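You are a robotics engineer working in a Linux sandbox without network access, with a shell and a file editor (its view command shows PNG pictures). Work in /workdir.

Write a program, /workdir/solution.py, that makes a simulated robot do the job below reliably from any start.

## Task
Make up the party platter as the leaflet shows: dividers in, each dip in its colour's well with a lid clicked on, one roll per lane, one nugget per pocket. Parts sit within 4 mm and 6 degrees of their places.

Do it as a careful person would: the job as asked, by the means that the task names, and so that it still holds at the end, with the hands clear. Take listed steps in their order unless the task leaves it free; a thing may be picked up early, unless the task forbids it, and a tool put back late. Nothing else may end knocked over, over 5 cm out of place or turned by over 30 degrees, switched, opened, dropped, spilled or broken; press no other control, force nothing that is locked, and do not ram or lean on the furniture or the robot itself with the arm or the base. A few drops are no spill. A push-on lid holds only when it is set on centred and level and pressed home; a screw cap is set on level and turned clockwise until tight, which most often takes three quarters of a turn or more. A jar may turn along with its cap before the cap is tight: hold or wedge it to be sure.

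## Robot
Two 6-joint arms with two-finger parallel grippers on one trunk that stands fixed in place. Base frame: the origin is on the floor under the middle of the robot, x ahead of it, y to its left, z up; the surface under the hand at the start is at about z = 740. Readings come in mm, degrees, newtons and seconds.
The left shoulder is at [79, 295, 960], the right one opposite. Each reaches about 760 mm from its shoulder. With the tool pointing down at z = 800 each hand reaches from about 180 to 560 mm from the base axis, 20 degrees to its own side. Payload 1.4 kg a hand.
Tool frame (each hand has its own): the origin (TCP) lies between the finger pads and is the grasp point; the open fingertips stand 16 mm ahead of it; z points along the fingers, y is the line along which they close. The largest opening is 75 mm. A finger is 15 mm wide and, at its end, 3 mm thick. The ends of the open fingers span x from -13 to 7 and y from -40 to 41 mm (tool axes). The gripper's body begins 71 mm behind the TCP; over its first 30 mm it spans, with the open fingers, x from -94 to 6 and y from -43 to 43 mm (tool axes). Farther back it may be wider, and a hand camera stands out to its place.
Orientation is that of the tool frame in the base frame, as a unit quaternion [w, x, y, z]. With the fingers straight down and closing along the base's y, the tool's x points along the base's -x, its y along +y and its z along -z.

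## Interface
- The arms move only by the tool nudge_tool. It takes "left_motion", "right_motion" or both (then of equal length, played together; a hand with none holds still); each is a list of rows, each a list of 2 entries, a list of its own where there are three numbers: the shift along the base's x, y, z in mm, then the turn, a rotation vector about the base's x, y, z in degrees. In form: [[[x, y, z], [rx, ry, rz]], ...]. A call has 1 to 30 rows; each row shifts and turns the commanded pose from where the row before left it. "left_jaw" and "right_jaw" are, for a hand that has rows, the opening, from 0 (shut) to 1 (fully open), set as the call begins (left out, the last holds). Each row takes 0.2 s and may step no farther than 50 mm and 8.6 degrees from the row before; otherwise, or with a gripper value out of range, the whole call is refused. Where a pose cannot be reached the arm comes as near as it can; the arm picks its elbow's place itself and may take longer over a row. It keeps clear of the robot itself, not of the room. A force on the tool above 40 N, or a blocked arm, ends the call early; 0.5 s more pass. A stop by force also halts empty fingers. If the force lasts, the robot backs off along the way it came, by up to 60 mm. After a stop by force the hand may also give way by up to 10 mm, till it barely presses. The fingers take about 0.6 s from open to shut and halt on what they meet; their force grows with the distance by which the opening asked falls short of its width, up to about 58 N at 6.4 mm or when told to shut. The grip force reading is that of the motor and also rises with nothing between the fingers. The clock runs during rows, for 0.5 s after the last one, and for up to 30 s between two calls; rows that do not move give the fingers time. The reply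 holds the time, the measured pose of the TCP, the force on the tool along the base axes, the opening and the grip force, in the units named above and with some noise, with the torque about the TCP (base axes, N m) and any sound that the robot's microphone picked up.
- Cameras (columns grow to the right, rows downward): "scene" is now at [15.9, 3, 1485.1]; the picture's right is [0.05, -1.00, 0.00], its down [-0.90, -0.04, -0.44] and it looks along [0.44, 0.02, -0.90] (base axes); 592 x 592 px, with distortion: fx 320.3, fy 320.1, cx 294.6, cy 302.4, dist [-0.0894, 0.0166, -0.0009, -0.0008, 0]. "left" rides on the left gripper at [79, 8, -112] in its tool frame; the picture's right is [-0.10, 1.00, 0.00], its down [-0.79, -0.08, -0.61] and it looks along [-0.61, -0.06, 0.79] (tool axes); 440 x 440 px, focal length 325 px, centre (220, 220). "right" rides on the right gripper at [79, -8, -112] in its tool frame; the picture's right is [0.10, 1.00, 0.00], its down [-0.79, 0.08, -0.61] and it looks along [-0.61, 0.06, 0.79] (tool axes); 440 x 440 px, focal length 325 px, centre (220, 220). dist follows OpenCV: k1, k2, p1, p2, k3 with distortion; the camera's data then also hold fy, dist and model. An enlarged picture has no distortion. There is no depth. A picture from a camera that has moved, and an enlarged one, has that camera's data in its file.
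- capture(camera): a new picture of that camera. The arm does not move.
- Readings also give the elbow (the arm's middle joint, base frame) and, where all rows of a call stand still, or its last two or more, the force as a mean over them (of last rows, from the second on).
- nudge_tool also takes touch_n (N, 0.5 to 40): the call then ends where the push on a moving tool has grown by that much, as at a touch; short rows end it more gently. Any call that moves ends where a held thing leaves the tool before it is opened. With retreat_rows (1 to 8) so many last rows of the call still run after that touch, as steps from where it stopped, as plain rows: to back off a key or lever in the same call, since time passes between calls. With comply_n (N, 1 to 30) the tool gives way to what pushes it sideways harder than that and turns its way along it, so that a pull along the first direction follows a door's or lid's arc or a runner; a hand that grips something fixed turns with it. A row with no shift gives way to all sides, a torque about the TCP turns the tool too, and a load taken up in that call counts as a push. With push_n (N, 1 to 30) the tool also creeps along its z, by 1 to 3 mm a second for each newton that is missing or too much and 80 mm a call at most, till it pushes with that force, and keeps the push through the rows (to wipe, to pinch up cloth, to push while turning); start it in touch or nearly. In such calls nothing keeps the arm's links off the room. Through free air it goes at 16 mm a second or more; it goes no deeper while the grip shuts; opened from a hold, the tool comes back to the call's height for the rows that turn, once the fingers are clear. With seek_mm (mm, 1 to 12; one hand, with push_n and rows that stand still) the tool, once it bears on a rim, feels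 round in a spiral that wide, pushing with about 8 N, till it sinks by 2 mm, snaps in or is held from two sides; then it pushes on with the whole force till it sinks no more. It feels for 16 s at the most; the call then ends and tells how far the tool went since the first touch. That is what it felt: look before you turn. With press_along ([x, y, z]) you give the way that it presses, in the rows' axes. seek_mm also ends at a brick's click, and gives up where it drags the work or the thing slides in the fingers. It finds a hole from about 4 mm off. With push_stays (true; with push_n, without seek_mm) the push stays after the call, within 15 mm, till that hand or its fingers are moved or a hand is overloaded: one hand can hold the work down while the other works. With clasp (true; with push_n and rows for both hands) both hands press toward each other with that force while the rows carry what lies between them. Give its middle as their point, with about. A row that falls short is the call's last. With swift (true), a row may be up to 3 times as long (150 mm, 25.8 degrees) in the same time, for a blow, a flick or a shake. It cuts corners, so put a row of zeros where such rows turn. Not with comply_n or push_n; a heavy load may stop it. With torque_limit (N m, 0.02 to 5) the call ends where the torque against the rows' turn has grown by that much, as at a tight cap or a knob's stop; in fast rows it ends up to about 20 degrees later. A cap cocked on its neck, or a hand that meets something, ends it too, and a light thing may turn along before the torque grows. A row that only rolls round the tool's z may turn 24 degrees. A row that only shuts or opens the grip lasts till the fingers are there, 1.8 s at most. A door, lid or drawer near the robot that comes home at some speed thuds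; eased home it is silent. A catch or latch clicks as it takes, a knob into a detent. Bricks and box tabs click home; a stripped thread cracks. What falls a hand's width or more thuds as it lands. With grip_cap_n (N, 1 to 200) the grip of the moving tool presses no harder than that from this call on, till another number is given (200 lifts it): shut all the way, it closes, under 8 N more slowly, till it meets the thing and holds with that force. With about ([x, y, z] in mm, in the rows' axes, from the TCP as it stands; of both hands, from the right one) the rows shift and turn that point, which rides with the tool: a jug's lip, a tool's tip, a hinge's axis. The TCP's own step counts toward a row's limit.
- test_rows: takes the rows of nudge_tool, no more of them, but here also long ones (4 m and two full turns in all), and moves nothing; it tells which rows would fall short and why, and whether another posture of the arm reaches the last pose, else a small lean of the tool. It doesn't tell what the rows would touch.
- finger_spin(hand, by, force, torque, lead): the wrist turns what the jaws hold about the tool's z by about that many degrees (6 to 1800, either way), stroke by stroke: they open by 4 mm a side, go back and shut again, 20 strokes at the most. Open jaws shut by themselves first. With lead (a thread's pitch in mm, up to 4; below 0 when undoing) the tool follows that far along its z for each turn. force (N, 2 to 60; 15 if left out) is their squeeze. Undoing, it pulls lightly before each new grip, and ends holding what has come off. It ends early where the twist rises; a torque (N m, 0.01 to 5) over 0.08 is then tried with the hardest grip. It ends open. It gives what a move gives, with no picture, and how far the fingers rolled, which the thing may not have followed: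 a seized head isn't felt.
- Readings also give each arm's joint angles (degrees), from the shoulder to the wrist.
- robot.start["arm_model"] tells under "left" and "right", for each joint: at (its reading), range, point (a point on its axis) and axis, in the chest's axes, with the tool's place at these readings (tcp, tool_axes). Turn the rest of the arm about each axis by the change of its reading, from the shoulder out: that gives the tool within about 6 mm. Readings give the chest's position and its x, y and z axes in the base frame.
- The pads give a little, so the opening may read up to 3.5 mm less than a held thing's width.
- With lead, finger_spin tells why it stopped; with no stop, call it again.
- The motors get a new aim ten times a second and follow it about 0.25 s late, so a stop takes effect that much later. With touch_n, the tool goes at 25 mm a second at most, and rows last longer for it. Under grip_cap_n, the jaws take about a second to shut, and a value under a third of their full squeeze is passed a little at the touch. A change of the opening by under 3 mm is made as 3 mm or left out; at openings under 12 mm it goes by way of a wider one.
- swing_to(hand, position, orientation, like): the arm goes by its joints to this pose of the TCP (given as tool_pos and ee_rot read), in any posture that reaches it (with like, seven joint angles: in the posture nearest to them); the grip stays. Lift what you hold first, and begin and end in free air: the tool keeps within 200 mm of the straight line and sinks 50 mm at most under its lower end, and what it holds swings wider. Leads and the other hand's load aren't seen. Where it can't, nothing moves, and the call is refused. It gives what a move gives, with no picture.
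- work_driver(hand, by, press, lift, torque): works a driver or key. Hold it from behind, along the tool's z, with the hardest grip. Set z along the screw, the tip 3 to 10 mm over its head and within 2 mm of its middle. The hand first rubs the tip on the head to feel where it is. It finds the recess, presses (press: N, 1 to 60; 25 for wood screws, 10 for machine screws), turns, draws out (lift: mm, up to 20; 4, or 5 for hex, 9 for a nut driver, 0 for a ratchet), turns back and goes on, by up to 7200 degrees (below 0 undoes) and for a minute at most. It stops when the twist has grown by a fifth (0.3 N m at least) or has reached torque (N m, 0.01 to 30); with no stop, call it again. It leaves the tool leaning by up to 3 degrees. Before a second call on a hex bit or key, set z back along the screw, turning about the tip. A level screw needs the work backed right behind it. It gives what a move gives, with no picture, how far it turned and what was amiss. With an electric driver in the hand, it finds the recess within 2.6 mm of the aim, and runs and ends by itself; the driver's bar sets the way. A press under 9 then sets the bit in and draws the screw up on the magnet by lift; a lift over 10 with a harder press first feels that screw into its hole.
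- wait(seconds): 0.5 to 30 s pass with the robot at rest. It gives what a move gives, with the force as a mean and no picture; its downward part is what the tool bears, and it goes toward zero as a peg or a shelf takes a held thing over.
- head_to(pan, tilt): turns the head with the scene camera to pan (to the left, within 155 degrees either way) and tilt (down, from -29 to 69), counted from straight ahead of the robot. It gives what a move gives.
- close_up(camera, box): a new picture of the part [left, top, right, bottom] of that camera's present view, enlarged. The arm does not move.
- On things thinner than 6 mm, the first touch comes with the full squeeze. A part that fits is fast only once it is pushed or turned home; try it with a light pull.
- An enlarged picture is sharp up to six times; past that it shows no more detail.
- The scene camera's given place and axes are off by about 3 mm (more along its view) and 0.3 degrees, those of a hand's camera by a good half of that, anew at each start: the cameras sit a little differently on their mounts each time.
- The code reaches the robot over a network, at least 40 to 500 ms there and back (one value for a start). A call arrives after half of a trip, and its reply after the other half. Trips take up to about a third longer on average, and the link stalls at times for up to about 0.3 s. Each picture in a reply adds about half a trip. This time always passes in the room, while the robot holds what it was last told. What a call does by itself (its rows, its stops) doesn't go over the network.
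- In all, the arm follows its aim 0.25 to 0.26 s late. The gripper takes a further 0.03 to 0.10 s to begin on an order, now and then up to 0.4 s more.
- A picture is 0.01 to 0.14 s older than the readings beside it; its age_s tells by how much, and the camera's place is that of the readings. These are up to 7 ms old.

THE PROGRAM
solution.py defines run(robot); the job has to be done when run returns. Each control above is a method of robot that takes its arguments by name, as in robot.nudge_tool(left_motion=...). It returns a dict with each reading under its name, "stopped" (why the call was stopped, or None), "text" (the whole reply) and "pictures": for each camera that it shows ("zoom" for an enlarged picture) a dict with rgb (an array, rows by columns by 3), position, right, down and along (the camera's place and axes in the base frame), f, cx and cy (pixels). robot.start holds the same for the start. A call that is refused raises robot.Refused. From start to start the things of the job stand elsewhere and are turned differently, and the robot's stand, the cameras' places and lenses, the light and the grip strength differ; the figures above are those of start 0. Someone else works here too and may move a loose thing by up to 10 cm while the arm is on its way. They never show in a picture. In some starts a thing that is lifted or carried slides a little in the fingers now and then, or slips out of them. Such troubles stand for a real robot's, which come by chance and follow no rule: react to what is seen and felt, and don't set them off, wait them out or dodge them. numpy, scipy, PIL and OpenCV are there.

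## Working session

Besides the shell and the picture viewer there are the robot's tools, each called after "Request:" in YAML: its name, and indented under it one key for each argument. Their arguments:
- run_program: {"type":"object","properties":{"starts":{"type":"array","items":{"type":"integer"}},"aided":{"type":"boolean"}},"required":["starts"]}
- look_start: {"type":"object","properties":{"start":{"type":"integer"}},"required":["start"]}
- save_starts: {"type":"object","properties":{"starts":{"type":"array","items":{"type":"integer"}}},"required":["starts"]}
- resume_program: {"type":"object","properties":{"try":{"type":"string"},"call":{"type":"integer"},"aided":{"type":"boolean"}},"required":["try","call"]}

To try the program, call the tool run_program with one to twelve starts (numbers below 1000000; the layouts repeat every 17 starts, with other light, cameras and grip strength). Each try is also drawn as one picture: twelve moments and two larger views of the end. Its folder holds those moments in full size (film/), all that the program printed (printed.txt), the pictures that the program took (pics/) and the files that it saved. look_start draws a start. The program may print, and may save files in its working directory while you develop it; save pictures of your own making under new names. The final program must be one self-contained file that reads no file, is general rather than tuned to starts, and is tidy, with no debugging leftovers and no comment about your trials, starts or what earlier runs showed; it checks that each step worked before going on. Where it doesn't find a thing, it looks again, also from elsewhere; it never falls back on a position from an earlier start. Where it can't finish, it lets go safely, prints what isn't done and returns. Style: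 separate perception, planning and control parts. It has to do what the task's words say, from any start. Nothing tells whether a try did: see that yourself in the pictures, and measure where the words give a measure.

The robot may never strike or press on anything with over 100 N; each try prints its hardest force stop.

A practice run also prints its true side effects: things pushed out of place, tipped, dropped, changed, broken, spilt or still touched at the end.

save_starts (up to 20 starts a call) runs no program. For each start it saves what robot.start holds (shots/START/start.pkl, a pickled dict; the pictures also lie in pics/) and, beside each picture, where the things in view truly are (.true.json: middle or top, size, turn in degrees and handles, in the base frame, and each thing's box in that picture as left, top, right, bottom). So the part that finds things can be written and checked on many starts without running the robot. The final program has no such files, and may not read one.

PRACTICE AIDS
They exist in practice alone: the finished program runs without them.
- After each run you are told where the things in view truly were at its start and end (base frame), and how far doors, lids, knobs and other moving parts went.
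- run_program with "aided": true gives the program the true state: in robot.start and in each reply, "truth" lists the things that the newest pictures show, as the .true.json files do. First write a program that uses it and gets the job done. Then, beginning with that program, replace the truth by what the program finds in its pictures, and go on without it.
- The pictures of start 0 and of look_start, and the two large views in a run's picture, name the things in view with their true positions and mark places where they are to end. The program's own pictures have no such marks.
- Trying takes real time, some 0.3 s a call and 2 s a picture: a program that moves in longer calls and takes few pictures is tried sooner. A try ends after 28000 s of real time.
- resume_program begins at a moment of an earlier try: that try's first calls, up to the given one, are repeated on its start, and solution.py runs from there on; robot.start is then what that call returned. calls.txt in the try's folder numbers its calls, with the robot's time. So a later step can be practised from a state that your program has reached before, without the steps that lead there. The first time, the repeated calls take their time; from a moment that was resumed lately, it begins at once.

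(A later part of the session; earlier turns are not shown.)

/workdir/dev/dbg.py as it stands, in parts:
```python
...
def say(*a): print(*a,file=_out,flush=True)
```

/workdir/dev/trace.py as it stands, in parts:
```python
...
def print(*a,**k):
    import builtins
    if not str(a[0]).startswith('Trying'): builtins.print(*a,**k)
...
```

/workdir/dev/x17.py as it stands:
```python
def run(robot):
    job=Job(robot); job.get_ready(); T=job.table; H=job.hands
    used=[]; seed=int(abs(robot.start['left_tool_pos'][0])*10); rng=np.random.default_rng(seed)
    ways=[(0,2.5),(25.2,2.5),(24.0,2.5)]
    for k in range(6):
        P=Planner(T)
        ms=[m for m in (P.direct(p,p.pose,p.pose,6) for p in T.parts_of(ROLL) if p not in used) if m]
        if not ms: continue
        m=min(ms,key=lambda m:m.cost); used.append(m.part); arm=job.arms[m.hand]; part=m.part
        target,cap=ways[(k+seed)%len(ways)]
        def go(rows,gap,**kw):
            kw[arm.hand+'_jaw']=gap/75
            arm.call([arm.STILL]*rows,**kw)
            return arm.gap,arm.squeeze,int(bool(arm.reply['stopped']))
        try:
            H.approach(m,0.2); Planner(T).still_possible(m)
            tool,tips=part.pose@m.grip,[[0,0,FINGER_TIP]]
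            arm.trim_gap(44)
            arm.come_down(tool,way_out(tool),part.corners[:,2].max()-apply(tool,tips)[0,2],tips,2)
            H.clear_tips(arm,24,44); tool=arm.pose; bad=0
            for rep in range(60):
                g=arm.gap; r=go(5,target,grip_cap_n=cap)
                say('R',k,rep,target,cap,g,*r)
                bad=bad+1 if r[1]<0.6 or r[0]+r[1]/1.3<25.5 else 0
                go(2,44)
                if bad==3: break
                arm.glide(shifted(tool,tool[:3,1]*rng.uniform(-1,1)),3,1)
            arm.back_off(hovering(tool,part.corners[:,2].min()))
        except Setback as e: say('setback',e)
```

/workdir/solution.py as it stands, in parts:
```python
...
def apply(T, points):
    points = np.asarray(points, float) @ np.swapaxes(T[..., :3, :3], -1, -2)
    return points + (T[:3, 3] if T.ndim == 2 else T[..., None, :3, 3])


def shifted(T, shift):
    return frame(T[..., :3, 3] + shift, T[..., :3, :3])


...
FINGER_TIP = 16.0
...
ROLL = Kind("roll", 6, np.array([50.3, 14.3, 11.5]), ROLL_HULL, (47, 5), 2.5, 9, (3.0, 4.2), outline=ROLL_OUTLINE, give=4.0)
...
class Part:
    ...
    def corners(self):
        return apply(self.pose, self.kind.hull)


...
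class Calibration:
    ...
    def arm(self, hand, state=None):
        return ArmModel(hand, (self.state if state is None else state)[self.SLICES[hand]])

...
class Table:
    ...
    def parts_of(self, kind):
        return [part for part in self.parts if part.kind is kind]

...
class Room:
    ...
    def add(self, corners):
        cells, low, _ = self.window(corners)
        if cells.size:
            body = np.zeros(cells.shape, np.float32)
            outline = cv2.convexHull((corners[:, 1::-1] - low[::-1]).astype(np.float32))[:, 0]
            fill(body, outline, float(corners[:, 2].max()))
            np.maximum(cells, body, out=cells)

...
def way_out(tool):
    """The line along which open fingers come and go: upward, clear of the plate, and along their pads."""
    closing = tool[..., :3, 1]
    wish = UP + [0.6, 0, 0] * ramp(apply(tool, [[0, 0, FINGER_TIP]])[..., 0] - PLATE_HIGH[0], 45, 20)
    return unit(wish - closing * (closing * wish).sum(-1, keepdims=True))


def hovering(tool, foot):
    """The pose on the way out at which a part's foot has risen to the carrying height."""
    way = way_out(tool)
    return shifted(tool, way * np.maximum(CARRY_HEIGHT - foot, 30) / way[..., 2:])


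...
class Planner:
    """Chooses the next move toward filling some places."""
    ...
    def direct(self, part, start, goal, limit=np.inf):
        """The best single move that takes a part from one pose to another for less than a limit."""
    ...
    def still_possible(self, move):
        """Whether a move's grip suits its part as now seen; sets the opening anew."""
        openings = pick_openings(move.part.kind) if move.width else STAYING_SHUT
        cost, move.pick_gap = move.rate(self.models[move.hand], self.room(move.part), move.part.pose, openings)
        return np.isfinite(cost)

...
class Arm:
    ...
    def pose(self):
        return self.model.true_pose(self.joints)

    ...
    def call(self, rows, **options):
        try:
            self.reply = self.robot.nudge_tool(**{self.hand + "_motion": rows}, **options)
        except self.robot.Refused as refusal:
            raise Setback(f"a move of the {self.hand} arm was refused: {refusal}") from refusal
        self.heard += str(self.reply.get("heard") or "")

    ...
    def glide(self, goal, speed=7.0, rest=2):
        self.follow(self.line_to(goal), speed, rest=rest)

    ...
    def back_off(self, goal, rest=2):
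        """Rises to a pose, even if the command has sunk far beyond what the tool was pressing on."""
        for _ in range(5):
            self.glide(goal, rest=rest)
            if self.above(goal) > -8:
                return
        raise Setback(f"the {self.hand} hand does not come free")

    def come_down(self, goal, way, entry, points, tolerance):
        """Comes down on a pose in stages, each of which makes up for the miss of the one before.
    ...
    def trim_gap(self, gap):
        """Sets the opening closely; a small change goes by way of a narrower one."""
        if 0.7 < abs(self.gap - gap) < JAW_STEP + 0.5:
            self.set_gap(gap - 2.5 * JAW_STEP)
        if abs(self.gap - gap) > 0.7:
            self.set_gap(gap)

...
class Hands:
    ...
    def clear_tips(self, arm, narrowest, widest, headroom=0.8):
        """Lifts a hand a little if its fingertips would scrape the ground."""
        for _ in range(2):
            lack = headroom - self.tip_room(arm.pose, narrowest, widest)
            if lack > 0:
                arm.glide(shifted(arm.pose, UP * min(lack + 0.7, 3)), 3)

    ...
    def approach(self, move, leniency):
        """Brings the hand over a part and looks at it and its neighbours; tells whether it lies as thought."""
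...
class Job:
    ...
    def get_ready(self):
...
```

```bash
cd /workdir; ls -t dev/x*.py | head -8; for f in $(ls -t dev/x*.py | sed -n 2,5p); do echo "== $f"; cat $f; done; ls -d runs/05[0-8]*; cat dev/dbg.py | head -40
```

```text
dev/x17.py
dev/x16.py
dev/x15.py
dev/x14.py
dev/x13.py
dev/x12.py
dev/x11.py
dev/x10.py
== dev/x16.py

def _work(s):
    s.get_ready(); s.steps_behind.update((DIVIDER,CUP,LID)); s.do_step(ROLL)
Job.work=_work
def _rp2(s):
    T=s.table; print('rolls',[np.round(T.miss(T.occupant(pl),pl),1).tolist() if T.occupant(pl) else None for pl in T.places_of(ROLL)])
Job.report=_rp2
== dev/x15.py

GRIPS[ROLL]=Grips(ROLL,(0,),(7,5,3,1),(0,180),range(-30,41,10),range(-42,43,6),(-30,-15,15,30))
GRIPS[ROLL].costs-=(GRIPS[ROLL].tools[:,0,3]/17.6)**2*0.9; GRIPS[ROLL].costs=np.maximum(GRIPS[ROLL].costs,0)
def _work(s):
    s.get_ready(); s.steps_behind.update((DIVIDER,CUP,LID)); s.do_step(ROLL)
Job.work=_work
def _rp2(s):
    T=s.table; print('rolls',[np.round(T.miss(T.occupant(pl),pl),1).tolist() if T.occupant(pl) else None for pl in T.places_of(ROLL)])
Job.report=_rp2
== dev/x14.py

def _work(s):
    s.get_ready()
    T=s.table; centre=T.platter[:3,3]+UP*10; room=Room(T); pts=hand_points(FULL_GAP,FULL_GAP)
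    for arm in s.arms.values():
        model=arm.model; bearing=np.arctan2(*(centre-shoulder(arm.hand))[1::-1])/DEG
        for yaw,tilt in ((0,0),(-45,10),(45,10),(0,25),(90,0),(-90,0)):
            for lean in (-48,-32,-16,0,16,32,48):
                R=pointing(bearing+yaw,tilt,lean)
                for d in (240,280,320):
                    ahead=model.mount[:3,3]+d*(model.mount[:3,:3]@[0,-0.17,1])
                    tool=frame(centre-R@ahead,R)[None]
                    if strain(model,tool,FULL_GAP)[0]<3 and room.clearance(tool,pts,25)[0]>20 and apply(tool,pts)[...,2].min()>CARRY_HEIGHT:
                        try:
                            s.hands.travel(arm,tool[0],FULL_GAP); s.cameras.capture(arm.hand); say(_n(),'shot',arm.hand,yaw,tilt,lean,d)
                        except Setback as e: say('setback',e)
                        break
Job.work=_work
Job.report=lambda s:None
== dev/x13.py

def _work(s):
    s.get_ready(); s.steps_behind.update((DIVIDER,CUP,LID)); s.do_step(ROLL)
Job.work=_work
_S['v']=1
runs/050_start161
runs/050_start168
runs/050_start170
runs/050_start178
runs/050_start86
runs/050_start90
runs/051_start306
runs/051_start307
runs/051_start308
runs/051_start310
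runs/051_start311
runs/051_start314
runs/051_start315
runs/051_start319
runs/051_start321
runs/052_start340
runs/052_start343
runs/052_start344
runs/052_start345
runs/052_start346
runs/052_start348
runs/052_start354
runs/052_start356
runs/052_start357
runs/053_start1003
runs/053_start1004
runs/053_start1005
runs/053_start1006
runs/053_start1007
runs/053_start1008
runs/053_start1009
runs/053_start1010
runs/053_start1011
runs/053_start1012
runs/054_start1010
runs/055_start1010
runs/056_start1010
runs/057_start1010
runs/058_start1010

import pickle as _pk
np.set_printoptions(precision=1,suppress=True,linewidth=200,floatmode='fixed',sign=' ')
class Log:
    def __init__(s,robot): s.r=robot; s.log=[('start',{},robot.start)]; s.start=robot.start; s.Refused=robot.Refused
    def __getattr__(s,n):
        def f(**k):
            o=getattr(s.r,n)(**k); s.log.append((n,k,o)); return o
        return f
    def save(s): _pk.dump(s.log,open('log.pkl','wb'))
_out=open('out.txt','w')
def say(*a): print(*a,file=_out,flush=True)
```

```bash
cd /workdir; grep -l "grip_cap_n=200\|,200)" dev/x*.py; for f in dev/x12.py dev/x11.py dev/x7.py; do echo "== $f"; cat $f; done; ls -d runs/04[0-9]* | sed 's/_start.*//' | uniq -c
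```

```text
dev/x1.py
dev/x2.py
dev/x3c.py
dev/x4.py
== dev/x12.py
def _work(s):
    s.get_ready(); s.steps_behind.add(DIVIDER); s.do_step(CUP)
Job.work=_work
def _rp2(s):
    T=s.table; print('dips',[np.round(T.miss(T.occupant(pl),pl),1).tolist() if T.occupant(pl) else None for pl in T.places_of(CUP)])
Job.report=_rp2
_wrap(Table,'search_fallen',lambda s,v:len(s.parts),lambda o,c,s,v:say(_n(),'fallen',[(p.centre,round(heading(p.pose)),round(slant(p.pose)),round(p.hue)) for p in s.parts[c:]]))
== dev/x11.py
_put=Hands.put; _D=set()
def _dropping(s,goal):
    L=s.load; p=L.move.part; arm=s.arms[L.move.hand]
    if p.kind is CUP and L.move.place and id(L.move.place) not in _D:
        _D.add(id(L.move.place)); rng=np.random.default_rng(int(abs(L.origin[0,3]*100)))
        for _ in range(200):
            f=rng.uniform(.25,.8); c=L.origin[:3,3]*(1-f)+goal[:3,3]*f; c[2]=TABLE+85
            tool=frame(c,pointing(rng.uniform(-60,100),rng.uniform(40,55)))
            if np.isfinite(strain(arm.model,tool[None],75))[0] and Room(s.table,without=p).clearance(tool[None],s.outline(arm,75),12)[0]>6:
                s.go(arm,arm.model.joints(tool)); arm.set_gap(75); say(_n(),'DROPPED',c); raise Setback('test drop')
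    return _put(s,goal)
Hands.put=_dropping
def _work(s):
    s.get_ready(); s.do_step(DIVIDER); s.steps_behind.add(DIVIDER); s.do_step(CUP)
Job.work=_work
def _rp2(s):
    T=s.table; print('dips',[np.round(T.miss(T.occupant(pl),pl),1).tolist() if T.occupant(pl) else None for pl in T.places_of(CUP)])
Job.report=_rp2
_wrap(Table,'search_fallen',lambda s,v:len(s.parts),lambda o,c,s,v:say(_n(),'fallen',[(p.centre,round(heading(p.pose)),round(slant(p.pose)),round(p.hue)) for p in s.parts[c:]]))
== dev/x7.py
def run(robot):
    robot=_S['log']=Log(robot)
    try:
        job=Job(robot); job.get_ready(); T=job.table; H=job.hands
        used=[]; rng=np.random.default_rng(int(abs(T.platter[0,3])*100))
        for k in range(3):
            P=Planner(T); best=None
            for p in T.parts_of(NUGGET):
                if p in used: continue
                for sgn in (1,-1):
                    goal,_=T.on_edge(NUGGET,p.pose,sgn*62)
                    m=P.direct(p,p.pose,goal,25)
                    if m and m.width>45: m.cost+=3*(sgn<0)*(k<2)+3*(sgn>0)*(k==2)
                    if m and m.width>45 and (not best or m.cost<best.cost): best=m
            if not best: break
            used.append(best.part)
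            try:
                H.approach(best,.2); Planner(T).still_possible(best); H.take(best); H.put(best.goal); H.check_put(best)
                say('STOOD',slant(best.part.pose))
            except Setback as e: say('setback',e); H.check_load(); H.leave()
        job.search_closely(job.survey())
        say('SLANTS',[(p.centre.round(),round(slant(p.pose))) for p in T.parts_of(NUGGET)])
        job.do_step(NUGGET); job.do_step(ROLL)
        H.leave(); job.report()
    except Exception: say(_tb.format_exc())
    finally:
        robot.save(); _pk.dump({'lag':_S['lag'],'views':_S.get('views'),'world':(T.boards,T.leaflet,T.clips,[p.hue for p in T.places])},open('dev.pkl','wb'))
      6 runs/040
      6 runs/041
      1 runs/042
      1 runs/043
      9 runs/044
      1 runs/045
      3 runs/046
      5 runs/047
      7 runs/048
      4 runs/049
```

```bash
cd /workdir; cat > dev/x18.py <<'E'

def run(robot):
    job=Job(robot); job.get_ready(); T=job.table; H=job.hands
    used=[]; seed=int(abs(robot.start['left_tool_pos'][0])*10); rng=np.random.default_rng(seed)
    for k in range(6):
        P=Planner(T)
        ms=[m for m in (P.direct(p,p.pose,p.pose,6) for p in T.parts_of(ROLL) if p not in used) if m]
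        if not ms: continue
        m=min(ms,key=lambda m:m.cost); used.append(m.part); arm=job.arms[m.hand]; part=m.part
        way=(k+seed)%3
        def go(rows,gap,**kw):
            kw[arm.hand+'_jaw']=gap/75
            arm.call([arm.STILL]*rows,**kw)
            if arm.reply['stopped'] and arm.reply['stopped'] not in texts: texts.add(arm.reply['stopped']); say('STOP',arm.reply['stopped'])
            return arm.gap,arm.squeeze,int(bool(arm.reply['stopped']))
        texts=set()
        try:
            H.approach(m,0.2); Planner(T).still_possible(m)
            tool,tips=part.pose@m.grip,[[0,0,FINGER_TIP]]
            arm.trim_gap(44)
            arm.come_down(tool,way_out(tool),part.corners[:,2].max()-apply(tool,tips)[0,2],tips,2)
            H.clear_tips(arm,24,44); tool=arm.pose; bad=0
            for rep in range(70):
                if way==0:
                    seq=[go(5,31.4,grip_cap_n=2.5)]
                    while seq[-1][1]<1.4 and arm.gap>18: seq.append(go(2,arm.gap-3.1,grip_cap_n=2.5))
                else:
                    cap=200 if way==1 else 2.5
                    seq=[go(2,31.6,grip_cap_n=200)]; aim=31.6
                    while seq[-1][1]<1.4 and arm.gap>18: aim-=3.1; seq.append(go(2,aim,grip_cap_n=cap))
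                r=seq[-1]
                say('R',k,rep,way,0,0,*r,'|',*['%.1f/%.1f%s'%(g,f,'!'*s) for g,f,s in seq])
                bad=bad+1 if r[1]<0.6 or r[0]+r[1]/1.3<25.5 else 0
                go(2,44)
                if bad==3: break
                arm.glide(shifted(tool,tool[:3,1]*rng.uniform(-1,1)),3,1)
            arm.back_off(hovering(tool,part.corners[:,2].min()))
        except Setback as e: say('setback',e)
E
./build.sh dev/x18.py; tail -3 solution.py; cat build.sh
```

```text
                arm.glide(shifted(tool,tool[:3,1]*rng.uniform(-1,1)),3,1)
            arm.back_off(hovering(tool,part.corners[:,2].min()))
        except Setback as e: say('setback',e)
#!/bin/bash
# build.sh -> lib.py (all of src) ; build.sh dev/x.py -> solution.py = lib + dev/dbg.py + x ; build.sh final -> solution.py = lib
cd /workdir; cat src/*.py > lib.py
if [ "$1" = final ]; then cp lib.py solution.py; elif [ -n "$1" ]; then cat lib.py dev/dbg.py "$@" > solution.py; fi
```

Request:
run_program:
  starts: [358,359,360,361,364,365]

```text
start 358: the program ran to its end; ended at 1040 s after 712 calls; force stops 0; side effects: party roll0 broken; party roll1 broken; party roll2 broken; party roll3 broken; party roll5 broken; picture: runs/060_start358/film.png
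truly, at the start (base frame, mm): party platter middle [409.0, -13.0, 755.0], turned -90.0 degrees; platter divider middle [445.0, -393.0, 767.0], turned -90.0 degrees; platter divider middle [445.0, -439.0, 767.0], turned -90.0 degrees; golden spring roll middle [294.0, 422.0, 760.0], turned 90.0 degrees; golden spring roll middle [342.0, 377.0, 760.0], turned -91.0 degrees; golden spring roll middle [400.0, 372.0, 760.0], turned -88.0 degrees; golden spring roll middle [458.0, 380.0, 760.0], turned -92.0 degrees; golden spring roll middle [516.0, 375.0, 760.0], turned -87.0 degrees; golden spring roll middle [594.0, 432.0, 760.0], turned 0.0 degrees; golden nugget middle [287.0, 239.0, 759.0], turned -84.0 degrees; golden nugget middle [401.0, 244.0, 759.0], turned -124.0 degrees; golden nugget middle [461.0, 251.0, 759.0], turned -86.0 degrees; golden nugget middle [548.0, 245.0, 759.0], turned 143.0 degrees; golden nugget middle [753.0, 226.0, 751.0], turned 60.0 degrees; chilli dip cup middle [477.0, -246.0, 764.0], turned -152.0 degrees; mustard dip cup middle [563.0, -241.0, 764.0], turned 57.0 degrees
truly, at the end (base frame, mm): party platter middle [409.0, -13.0, 755.0], turned -90.0 degrees; platter divider middle [445.0, -393.0, 767.0], turned -90.0 degrees; platter divider middle [445.0, -439.0, 767.0], turned -90.0 degrees; golden spring roll middle [295.0, 423.0, 760.0], turned 90.0 degrees; golden spring roll middle [342.0, 378.0, 760.0], turned -91.0 degrees; golden spring roll middle [399.0, 373.0, 760.0], turned -88.0 degrees; golden spring roll middle [459.0, 380.0, 760.0], turned -92.0 degrees; golden spring roll middle [515.0, 379.0, 760.0], turned -87.0 degrees; golden spring roll middle [591.0, 434.0, 760.0], turned 0.0 degrees; golden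 nugget middle [287.0, 239.0, 759.0], turned -84.0 degrees; golden nugget middle [401.0, 244.0, 759.0], turned -124.0 degrees; golden nugget middle [584.0, 375.0, 759.0], turned 2.0 degrees; golden nugget middle [461.0, 251.0, 759.0], turned -86.0 degrees; golden nugget middle [548.0, 245.0, 759.0], turned 143.0 degrees; golden nugget middle [753.0, 226.0, 751.0], turned 60.0 degrees; chilli dip cup middle [477.0, -246.0, 764.0], turned -152.0 degrees

start 359: the program ran to its end; ended at 537 s after 359 calls; force stops 0; side effects: party roll0 broken; party roll1 broken; party roll2 broken; party roll3 broken; party roll4 broken; party roll5 broken; picture: runs/060_start359/film.png
truly, at the start (base frame, mm): party platter middle [350.0, 34.0, 755.0], turned -90.0 degrees; platter divider middle [345.0, -343.0, 767.0], turned -90.0 degrees; platter divider middle [345.0, -389.0, 767.0], turned -90.0 degrees; golden spring roll middle [200.0, 401.0, 760.0], turned -87.0 degrees; golden spring roll middle [258.0, 407.0, 760.0], turned -92.0 degrees; golden spring roll middle [316.0, 401.0, 760.0], turned -89.0 degrees; golden spring roll middle [374.0, 407.0, 760.0], turned -93.0 degrees; golden spring roll middle [434.0, 466.0, 760.0], turned -78.0 degrees; golden spring roll middle [494.0, 471.0, 760.0], turned -86.0 degrees; golden nugget middle [200.0, 270.0, 759.0], turned -85.0 degrees; golden nugget middle [258.0, 278.0, 759.0], turned -96.0 degrees; golden nugget middle [316.0, 270.0, 759.0], turned 92.0 degrees; golden nugget middle [374.0, 278.0, 759.0], turned -87.0 degrees; golden nugget middle [462.0, 269.0, 759.0], turned 19.0 degrees; golden nugget middle [628.0, 313.0, 751.0], turned 85.0 degrees; chilli dip cup middle [335.0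, -189.0, 764.0], turned -90.0 degrees
truly, at the end (base frame, mm): party platter middle [350.0, 34.0, 755.0], turned -90.0 degrees; platter divider middle [345.0, -343.0, 767.0], turned -90.0 degrees; platter divider middle [345.0, -389.0, 767.0], turned -90.0 degrees; golden spring roll middle [204.0, 401.0, 760.0], turned -87.0 degrees; golden spring roll middle [257.0, 408.0, 760.0], turned -92.0 degrees; golden spring roll middle [315.0, 401.0, 760.0], turned -89.0 degrees; golden spring roll middle [373.0, 408.0, 760.0], turned -93.0 degrees; golden spring roll middle [433.0, 467.0, 760.0], turned -78.0 degrees; golden spring roll middle [495.0, 471.0, 760.0], turned -86.0 degrees; golden nugget middle [200.0, 270.0, 759.0], turned -85.0 degrees; golden nugget middle [258.0, 278.0, 759.0], turned -96.0 degrees; golden nugget middle [316.0, 270.0, 759.0], turned 92.0 degrees; golden nugget middle [374.0, 278.0, 759.0], turned -87.0 degrees; golden nugget middle [462.0, 269.0, 759.0], turned 19.0 degrees; golden nugget middle [628.0, 313.0, 751.0], turned 85.0 degrees; chilli dip cup middle [335.0, -189.0, 764.0], turned -90.0 degrees

start 360: the program ran to its end; ended at 740 s after 512 calls; force stops 0; side effects: party roll0 broken; party roll1 broken; party roll2 broken; party roll3 broken; party roll4 broken; party roll5 broken; picture: runs/060_start360/film.png
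truly, at the start (base frame, mm): party platter middle [365.0, -75.0, 755.0], turned -91.0 degrees; platter divider middle [327.0, -461.0, 767.0], turned -91.0 degrees; golden spring roll middle [200.0, 301.0, 760.0], turned -87.0 degrees; golden spring roll middle [258.0, 307.0, 760.0], turned -92.0 degrees; golden spring roll middle [316.0, 301.0, 760.0], turned -89.0 degrees; golden spring roll middle [374.0, 307.0, 760.0], turned -93.0 degrees; golden spring roll middle [432.0, 301.0, 760.0], turned -88.0 degrees; golden spring roll middle [490.0, 307.0, 760.0], turned -91.0 degrees; golden nugget middle [200.0, 170.0, 759.0], turned -85.0 degrees; golden nugget middle [258.0, 178.0, 759.0], turned -96.0 degrees; golden nugget middle [316.0, 170.0, 759.0], turned 92.0 degrees; golden nugget middle [388.0, 147.0, 759.0], turned -63.0 degrees; golden nugget middle [616.0, 183.0, 751.0], turned 11.0 degrees; chilli dip cup middle [353.0, -317.0, 764.0], turned -93.0 degrees; mustard dip cup middle [460.0, -325.0, 764.0], turned -173.0 degrees; plum dip cup middle [225.0, -305.0, 764.0], turned -91.0 degrees
truly, at the end (base frame, mm): party platter middle [365.0, -75.0, 755.0], turned -91.0 degrees; platter divider middle [327.0, -461.0, 767.0], turned -91.0 degrees; platter divider middle [326.0, -507.0, 767.0], turned -91.0 degrees; golden spring roll middle [204.0, 306.0, 759.0], turned -86.0 degrees; golden spring roll middle [261.0, 307.0, 760.0], turned -92.0 degrees; golden spring roll middle [320.0, 301.0, 760.0], turned -89.0 degrees; golden spring roll middle [376.0, 307.0, 760.0], turned -93.0 degrees; golden spring roll middle [432.0, 302.0, 760.0], turned -88.0 degrees; golden spring roll middle [491.0, 308.0, 760.0], turned -91.0 degrees; golden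 nugget middle [200.0, 170.0, 759.0], turned -85.0 degrees; golden nugget middle [258.0, 178.0, 759.0], turned -96.0 degrees; golden nugget middle [316.0, 170.0, 759.0], turned 92.0 degrees; golden nugget middle [388.0, 147.0, 759.0], turned -63.0 degrees; golden nugget middle [616.0, 183.0, 751.0], turned 11.0 degrees; golden nugget middle [479.0, 198.0, 759.0], turned 156.0 degrees; chilli dip cup middle [353.0, -317.0, 764.0], turned -93.0 degrees

start 361: the program ran to its end; ended at 538 s after 331 calls; force stops 0; side effects: party roll1 broken; party roll2 broken; party roll3 broken; party roll4 broken; party roll5 broken; picture: runs/060_start361/film.png
truly, at the start (base frame, mm): party platter middle [317.0, 20.0, 755.0], turned -88.0 degrees; platter divider middle [339.0, -377.0, 767.0], turned -89.0 degrees; platter divider middle [340.0, -423.0, 767.0], turned -89.0 degrees; golden spring roll middle [189.0, 436.0, 760.0], turned -85.0 degrees; golden spring roll middle [246.0, 444.0, 760.0], turned -90.0 degrees; golden spring roll middle [305.0, 440.0, 760.0], turned -87.0 degrees; golden spring roll middle [362.0, 448.0, 760.0], turned -91.0 degrees; golden spring roll middle [421.0, 443.0, 760.0], turned -86.0 degrees; golden spring roll middle [531.0, 478.0, 756.0], turned 137.0 degrees; golden nugget middle [193.0, 305.0, 759.0], turned -83.0 degrees; golden nugget middle [251.0, 315.0, 759.0], turned -94.0 degrees; golden nugget middle [309.0, 309.0, 759.0], turned 94.0 degrees; golden nugget middle [367.0, 319.0, 759.0], turned -85.0 degrees; golden nugget middle [425.0, 313.0, 759.0], turned 88.0 degrees; golden nugget middle [479.0, 354.0, 759.0], turned 97.0 degrees; chilli dip cup middle [327.0, -223.0, 764.0], turned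 -89.0 degrees
truly, at the end (base frame, mm): party platter middle [317.0, 20.0, 755.0], turned -88.0 degrees; platter divider middle [339.0, -377.0, 767.0], turned -89.0 degrees; platter divider middle [340.0, -423.0, 767.0], turned -89.0 degrees; golden spring roll middle [187.0, 436.0, 760.0], turned -84.0 degrees; golden spring roll middle [245.0, 445.0, 760.0], turned -90.0 degrees; golden spring roll middle [303.0, 441.0, 760.0], turned -87.0 degrees; golden spring roll middle [362.0, 448.0, 760.0], turned -91.0 degrees; golden spring roll middle [418.0, 444.0, 760.0], turned -87.0 degrees; golden spring roll middle [531.0, 476.0, 756.0], turned 136.0 degrees; golden nugget middle [193.0, 305.0, 759.0], turned -83.0 degrees; golden nugget middle [251.0, 315.0, 759.0], turned -94.0 degrees; golden nugget middle [309.0, 309.0, 759.0], turned 94.0 degrees; golden nugget middle [367.0, 319.0, 759.0], turned -85.0 degrees; golden nugget middle [425.0, 313.0, 759.0], turned 88.0 degrees; golden nugget middle [479.0, 354.0, 759.0], turned 97.0 degrees; chilli dip cup middle [327.0, -223.0, 764.0], turned -89.0 degrees

start 364: the program ran to its end; ended at 778 s after 467 calls; force stops 0; side effects: party roll0 broken; party roll1 broken; party roll2 broken; party roll4 broken; party roll5 broken; picture: runs/060_start364/film.png
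truly, at the start (base frame, mm): party platter middle [463.0, -53.0, 755.0], turned -91.0 degrees; platter divider middle [445.0, -443.0, 767.0], turned -90.0 degrees; platter divider middle [445.0, -489.0, 767.0], turned -90.0 degrees; golden spring roll middle [293.0, 340.0, 760.0], turned -88.0 degrees; golden spring roll middle [351.0, 346.0, 760.0], turned -93.0 degrees; golden spring roll middle [409.0, 339.0, 760.0], turned -90.0 degrees; golden spring roll middle [467.0, 345.0, 760.0], turned -94.0 degrees; golden spring roll middle [539.0, 376.0, 760.0], turned 96.0 degrees; golden spring roll middle [626.0, 333.0, 758.0], turned 151.0 degrees; golden nugget middle [292.0, 209.0, 759.0], turned -86.0 degrees; golden nugget middle [350.0, 217.0, 759.0], turned -97.0 degrees; golden nugget middle [408.0, 208.0, 759.0], turned 91.0 degrees; golden nugget middle [468.0, 201.0, 759.0], turned 89.0 degrees; golden nugget middle [524.0, 207.0, 759.0], turned 85.0 degrees; golden nugget middle [598.0, 230.0, 759.0], turned 11.0 degrees; chilli dip cup middle [435.0, -289.0, 764.0], turned -90.0 degrees
truly, at the end (base frame, mm): party platter middle [463.0, -53.0, 755.0], turned -91.0 degrees; platter divider middle [445.0, -443.0, 767.0], turned -90.0 degrees; platter divider middle [445.0, -489.0, 767.0], turned -90.0 degrees; golden spring roll middle [293.0, 341.0, 760.0], turned -88.0 degrees; golden spring roll middle [350.0, 349.0, 760.0], turned -93.0 degrees; golden spring roll middle [409.0, 339.0, 760.0], turned -90.0 degrees; golden spring roll middle [468.0, 345.0, 760.0], turned -94.0 degrees; golden spring roll middle [539.0, 376.0, 760.0], turned 96.0 degrees; golden spring roll middle [630.0, 331.0, 757.0], turned 151.0 degrees; golden nugget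 middle [292.0, 209.0, 759.0], turned -86.0 degrees; golden nugget middle [350.0, 217.0, 759.0], turned -97.0 degrees; golden nugget middle [408.0, 208.0, 759.0], turned 91.0 degrees; golden nugget middle [468.0, 201.0, 759.0], turned 89.0 degrees; golden nugget middle [524.0, 207.0, 759.0], turned 85.0 degrees; golden nugget middle [598.0, 230.0, 759.0], turned 11.0 degrees; chilli dip cup middle [435.0, -289.0, 764.0], turned -90.0 degrees

start 365: the program ran to its end; ended at 434 s after 286 calls; force stops 0; side effects: party roll0 broken; party roll1 broken; party roll3 broken; party roll4 broken; picture: runs/060_start365/film.png
truly, at the start (base frame, mm): party platter middle [400.0, 34.0, 755.0], turned -90.0 degrees; platter divider middle [395.0, -343.0, 767.0], turned -90.0 degrees; platter divider middle [395.0, -389.0, 767.0], turned -90.0 degrees; golden spring roll middle [250.0, 401.0, 760.0], turned -87.0 degrees; golden spring roll middle [308.0, 407.0, 760.0], turned -92.0 degrees; golden spring roll middle [366.0, 401.0, 760.0], turned -89.0 degrees; golden spring roll middle [375.0, 491.0, 753.0], turned 0.0 degrees; golden spring roll middle [494.0, 469.0, 760.0], turned 85.0 degrees; golden spring roll middle [582.0, 425.0, 753.0], turned -90.0 degrees; golden nugget middle [250.0, 270.0, 759.0], turned -85.0 degrees; golden nugget middle [308.0, 278.0, 759.0], turned -96.0 degrees; golden nugget middle [366.0, 270.0, 759.0], turned 92.0 degrees; golden nugget middle [429.0, 381.0, 759.0], turned 159.0 degrees; golden nugget middle [633.0, 299.0, 751.0], turned -97.0 degrees; golden nugget middle [562.0, 306.0, 759.0], turned 83.0 degrees; chilli dip cup middle [385.0, -189.0, 764.0], turned -90.0 degrees
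truly, at the end (base frame, mm): party platter middle [400.0, 34.0, 755.0], turned -90.0 degrees; platter divider middle [395.0, -343.0, 767.0], turned -90.0 degrees; platter divider middle [395.0, -389.0, 767.0], turned -90.0 degrees; golden spring roll middle [252.0, 400.0, 760.0], turned -87.0 degrees; golden spring roll middle [311.0, 408.0, 760.0], turned -92.0 degrees; golden spring roll middle [366.0, 401.0, 760.0], turned -89.0 degrees; golden spring roll middle [378.0, 491.0, 751.0], turned 0.0 degrees; golden spring roll middle [492.0, 468.0, 759.0], turned 84.0 degrees; golden spring roll middle [582.0, 425.0, 753.0], turned -90.0 degrees; golden nugget middle [250.0, 270.0, 759.0], turned -85.0 degrees; golden nugget middle [308.0, 278.0, 759.0], turned -96.0 degrees; golden nugget middle [366.0, 270.0, 759.0], turned 92.0 degrees; golden nugget middle [429.0, 381.0, 759.0], turned 159.0 degrees; golden nugget middle [633.0, 299.0, 751.0], turned -97.0 degrees; golden nugget middle [562.0, 306.0, 759.0], turned 83.0 degrees; chilli dip cup middle [385.0, -189.0, 764.0], turned -90.0 degrees
```

```bash
cd /workdir; cp tmp/final_053.py solution.py; grep -h STOP runs/060_*/out.txt | sort | uniq -c; python3 - <<'E'
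import glob,collections
S=collections.defaultdict(list)
for f in sorted(glob.glob('/workdir/runs/060_*/out.txt')):
    ser=collections.defaultdict(list)
    for l in open(f):
        w=l.split()
        if w and w[0]=='R': ser[int(w[1])].append(w)
    for k,v in ser.items(): S[v[0][3]].append((f[-16:-8],k,v))
for t in sorted(S):
    print('WAY',t,[len(v) for _,_,v in S[t]])
    for f,k,v in S[t][:6]:
        print(f,k)
        for w in v[-5:-1]: print('     ',w[2],*w[10:])
E
```

```text
      2 STOP stopped in row 1 (left hand): the held thing left the tool; the commanded pose is now the measured one
     31 STOP stopped in row 2 (left hand): the held thing left the tool; the commanded pose is now the measured one
WAY 0 [15, 7, 5, 5, 4, 31, 7, 5, 10, 9, 9, 11]
start358 0
      10 32.0/0.0 28.2/0.1 24.3/1.4
      11 32.3/0.2 28.2/0.0 24.6/1.4
      12 32.3/0.0 29.4/0.1 25.6/0.4 22.1/0.0! 19.2/1.5
      13 31.4/0.1 27.2/0.0 23.4/0.1 20.5/1.2! 16.6/6.9!
start358 3
      2 31.4/0.0 27.5/1.0 23.7/5.2
      3 31.7/0.1 28.8/0.3 25.6/0.1 22.7/0.3 18.2/10.2!
      4 32.0/0.0 28.2/0.1 24.0/0.1 18.9/6.0!
      5 31.0/0.2 26.9/0.1 23.0/0.8 18.9/6.7
start359 2
      0 31.7/0.1 27.8/0.1 23.7/5.2!
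      1 31.7/0.1 28.8/0.1 25.0/2.9
      2 31.0/0.1 28.2/0.3 25.0/0.1! 21.4/2.1
      3 29.4/0.1 25.6/0.1 21.8/1.7
start359 5
      0 31.0/0.0 27.2/0.3 23.7/3.8!
      1 30.7/0.0 27.5/0.2 24.3/3.2!
      2 32.3/0.0 29.1/0.0 26.2/0.9 23.0/0.7! 18.9/8.4!
      3 31.0/0.1 26.9/0.1 23.0/1.0 19.8/1.6
start360 2
      0 30.8/0.1 26.9/1.0 23.0/6.0
      1 32.4/0.0 28.5/0.2 25.4/0.0 21.4/1.9
      2 29.6/0.1 26.5/0.1 22.6/0.6 19.1/0.1! 15.6/3.3!
start360 5
      26 31.2/0.0 27.3/0.9 23.0/4.5
      27 32.0/0.0 28.1/0.2 24.6/2.3
      28 32.4/0.1 29.6/0.1 25.7/1.2 22.6/0.4! 19.1/2.5
      29 30.8/0.1 28.1/0.2 25.0/0.0 21.1/1.1 17.9/6.8!
WAY 1 [8, 70, 5, 14, 26, 6, 9, 3, 13, 15]
start358 1
      3 31.4/0.1 28.5/0.1 25.0/2.5!
      4 32.0/0.1 28.8/0.2 25.3/2.4!
      5 31.4/0.0 28.5/0.4 25.6/0.0! 20.5/2.9
      6 31.4/0.1 28.5/0.0 25.6/0.1 20.5/3.0
start358 4
      65 31.4/0.0 28.2/1.2 25.6/1.9
      66 31.7/0.1 28.8/0.4 25.3/2.5!
      67 31.4/0.0 28.2/0.5 25.6/1.7
      68 31.7/0.1 28.8/0.2 25.3/2.9!
start359 0
      0 32.0/0.0 28.5/3.7
      1 31.4/0.1 28.2/0.4 25.0/3.3
      2 32.0/0.1 28.8/0.2 25.9/0.1 22.1/0.3 18.9/4.6!
      3 32.0/0.0 28.8/0.0 25.9/0.1 22.1/0.1 18.9/5.6!
start359 3
      9 31.4/0.1 28.5/0.1 24.3/3.8
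      10 31.4/0.1 28.2/0.6 25.0/3.3
      11 31.7/0.1 28.8/0.9 25.6/0.0 21.1/2.8!
      12 31.0/0.0 28.2/0.1 25.0/0.1 22.4/1.0! 18.9/8.1
start360 0
      21 31.6/0.0 28.5/0.3 25.0/2.9!
      22 32.0/0.1 28.1/0.4 24.6/3.1
      23 31.6/0.0 28.9/0.0 25.4/0.0 21.1/2.7
      24 32.0/0.1 28.9/0.1 25.0/0.0 22.2/1.0! 19.1/6.3!
start360 3
      1 31.6/0.0 28.5/0.1 25.0/2.8
      2 32.0/0.0 28.1/0.1 24.6/3.8
      3 31.6/0.1 28.9/0.1 25.7/0.0 20.7/2.5
      4 31.6/0.0 28.5/0.1 25.7/0.3 23.4/0.1 18.7/5.6!
WAY 2 [6, 13, 13, 6, 4, 6, 4, 12, 13, 7, 8, 9]
start358 2
      1 32.0/1.0 28.2/0.6 24.6/3.9
      2 31.7/0.0 27.8/0.9 25.9/2.0
      3 32.0/0.1 28.2/0.1 25.3/0.1 22.4/0.2! 18.2/6.6!
      4 31.4/0.1 27.2/0.0 24.3/0.0 21.4/1.5
start358 5
      8 31.4/0.1 27.2/1.0 24.0/4.1
      9 32.0/0.0 28.2/0.3 25.9/1.1 25.9/1.6
      10 31.7/0.1 27.8/0.2 25.0/0.1 21.4/1.9
      11 31.4/0.1 27.2/0.0 26.2/0.0 20.8/2.0
start359 1
      8 31.7/0.2 27.8/0.7 24.3/3.5
      9 31.4/0.1 27.5/0.3 23.0/5.5!
      10 32.0/0.1 28.2/0.4 25.6/0.0 21.8/1.5
      11 31.7/0.1 27.8/0.0 25.0/0.0 21.1/2.2
start359 4
      1 31.4/0.1 28.5/0.4 24.0/4.3
      2 31.0/0.0 27.2/1.1 18.2/14.3!
      3 31.7/0.1 27.8/0.1 24.6/0.1 22.1/2.2
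      4 32.0/0.1 28.2/0.0 24.0/0.1 22.4/1.7!
start360 1
      0 31.6/0.1 28.5/0.5 25.7/1.8
      1 31.6/0.1 27.7/0.8 25.4/0.1 22.6/0.8 19.5/0.0! 15.6/1.9!
      2 32.0/0.1 27.7/0.1 23.8/0.1 20.7/0.0 17.9/0.6
start360 4
      1 32.0/0.1 28.1/0.1 24.2/4.1
      2 31.6/0.0 27.7/0.8 25.7/1.8!
      3 32.0/0.0 28.1/0.7 25.4/0.0 22.6/1.0 19.5/6.4!
      4 31.6/0.1 27.3/0.0 23.4/0.7 21.1/2.6
```

```bash
cd /workdir; python3 - <<'E'
s=open('dev/x17.py').read()
s=s.replace("ways=[(0,2.5),(25.2,2.5),(24.0,2.5)]","ways=[(0,2.5),(25.4,2.5),(0,1.6)]").replace("range(60)","range(110)").replace("r=go(5,target","r=go(9,target").replace("go(2,44)","go(3,44.2)").replace("trim_gap(44)","trim_gap(44.2)").replace("rng.uniform(-1,1)),3,1)","rng.uniform(-2,2)),3,1)")
open('dev/x19.py','w').write(s)
E
./build.sh dev/x19.py; tail -12 solution.py
```

```text
            arm.trim_gap(44.2)
            arm.come_down(tool,way_out(tool),part.corners[:,2].max()-apply(tool,tips)[0,2],tips,2)
            H.clear_tips(arm,24,44); tool=arm.pose; bad=0
            for rep in range(110):
                g=arm.gap; r=go(9,target,grip_cap_n=cap)
                say('R',k,rep,target,cap,g,*r)
                bad=bad+1 if r[1]<0.6 or r[0]+r[1]/1.3<25.5 else 0
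                go(3,44.2)
                if bad==3: break
                arm.glide(shifted(tool,tool[:3,1]*rng.uniform(-2,2)),3,1)
            arm.back_off(hovering(tool,part.corners[:,2].min()))
        except Setback as e: say('setback',e)
```

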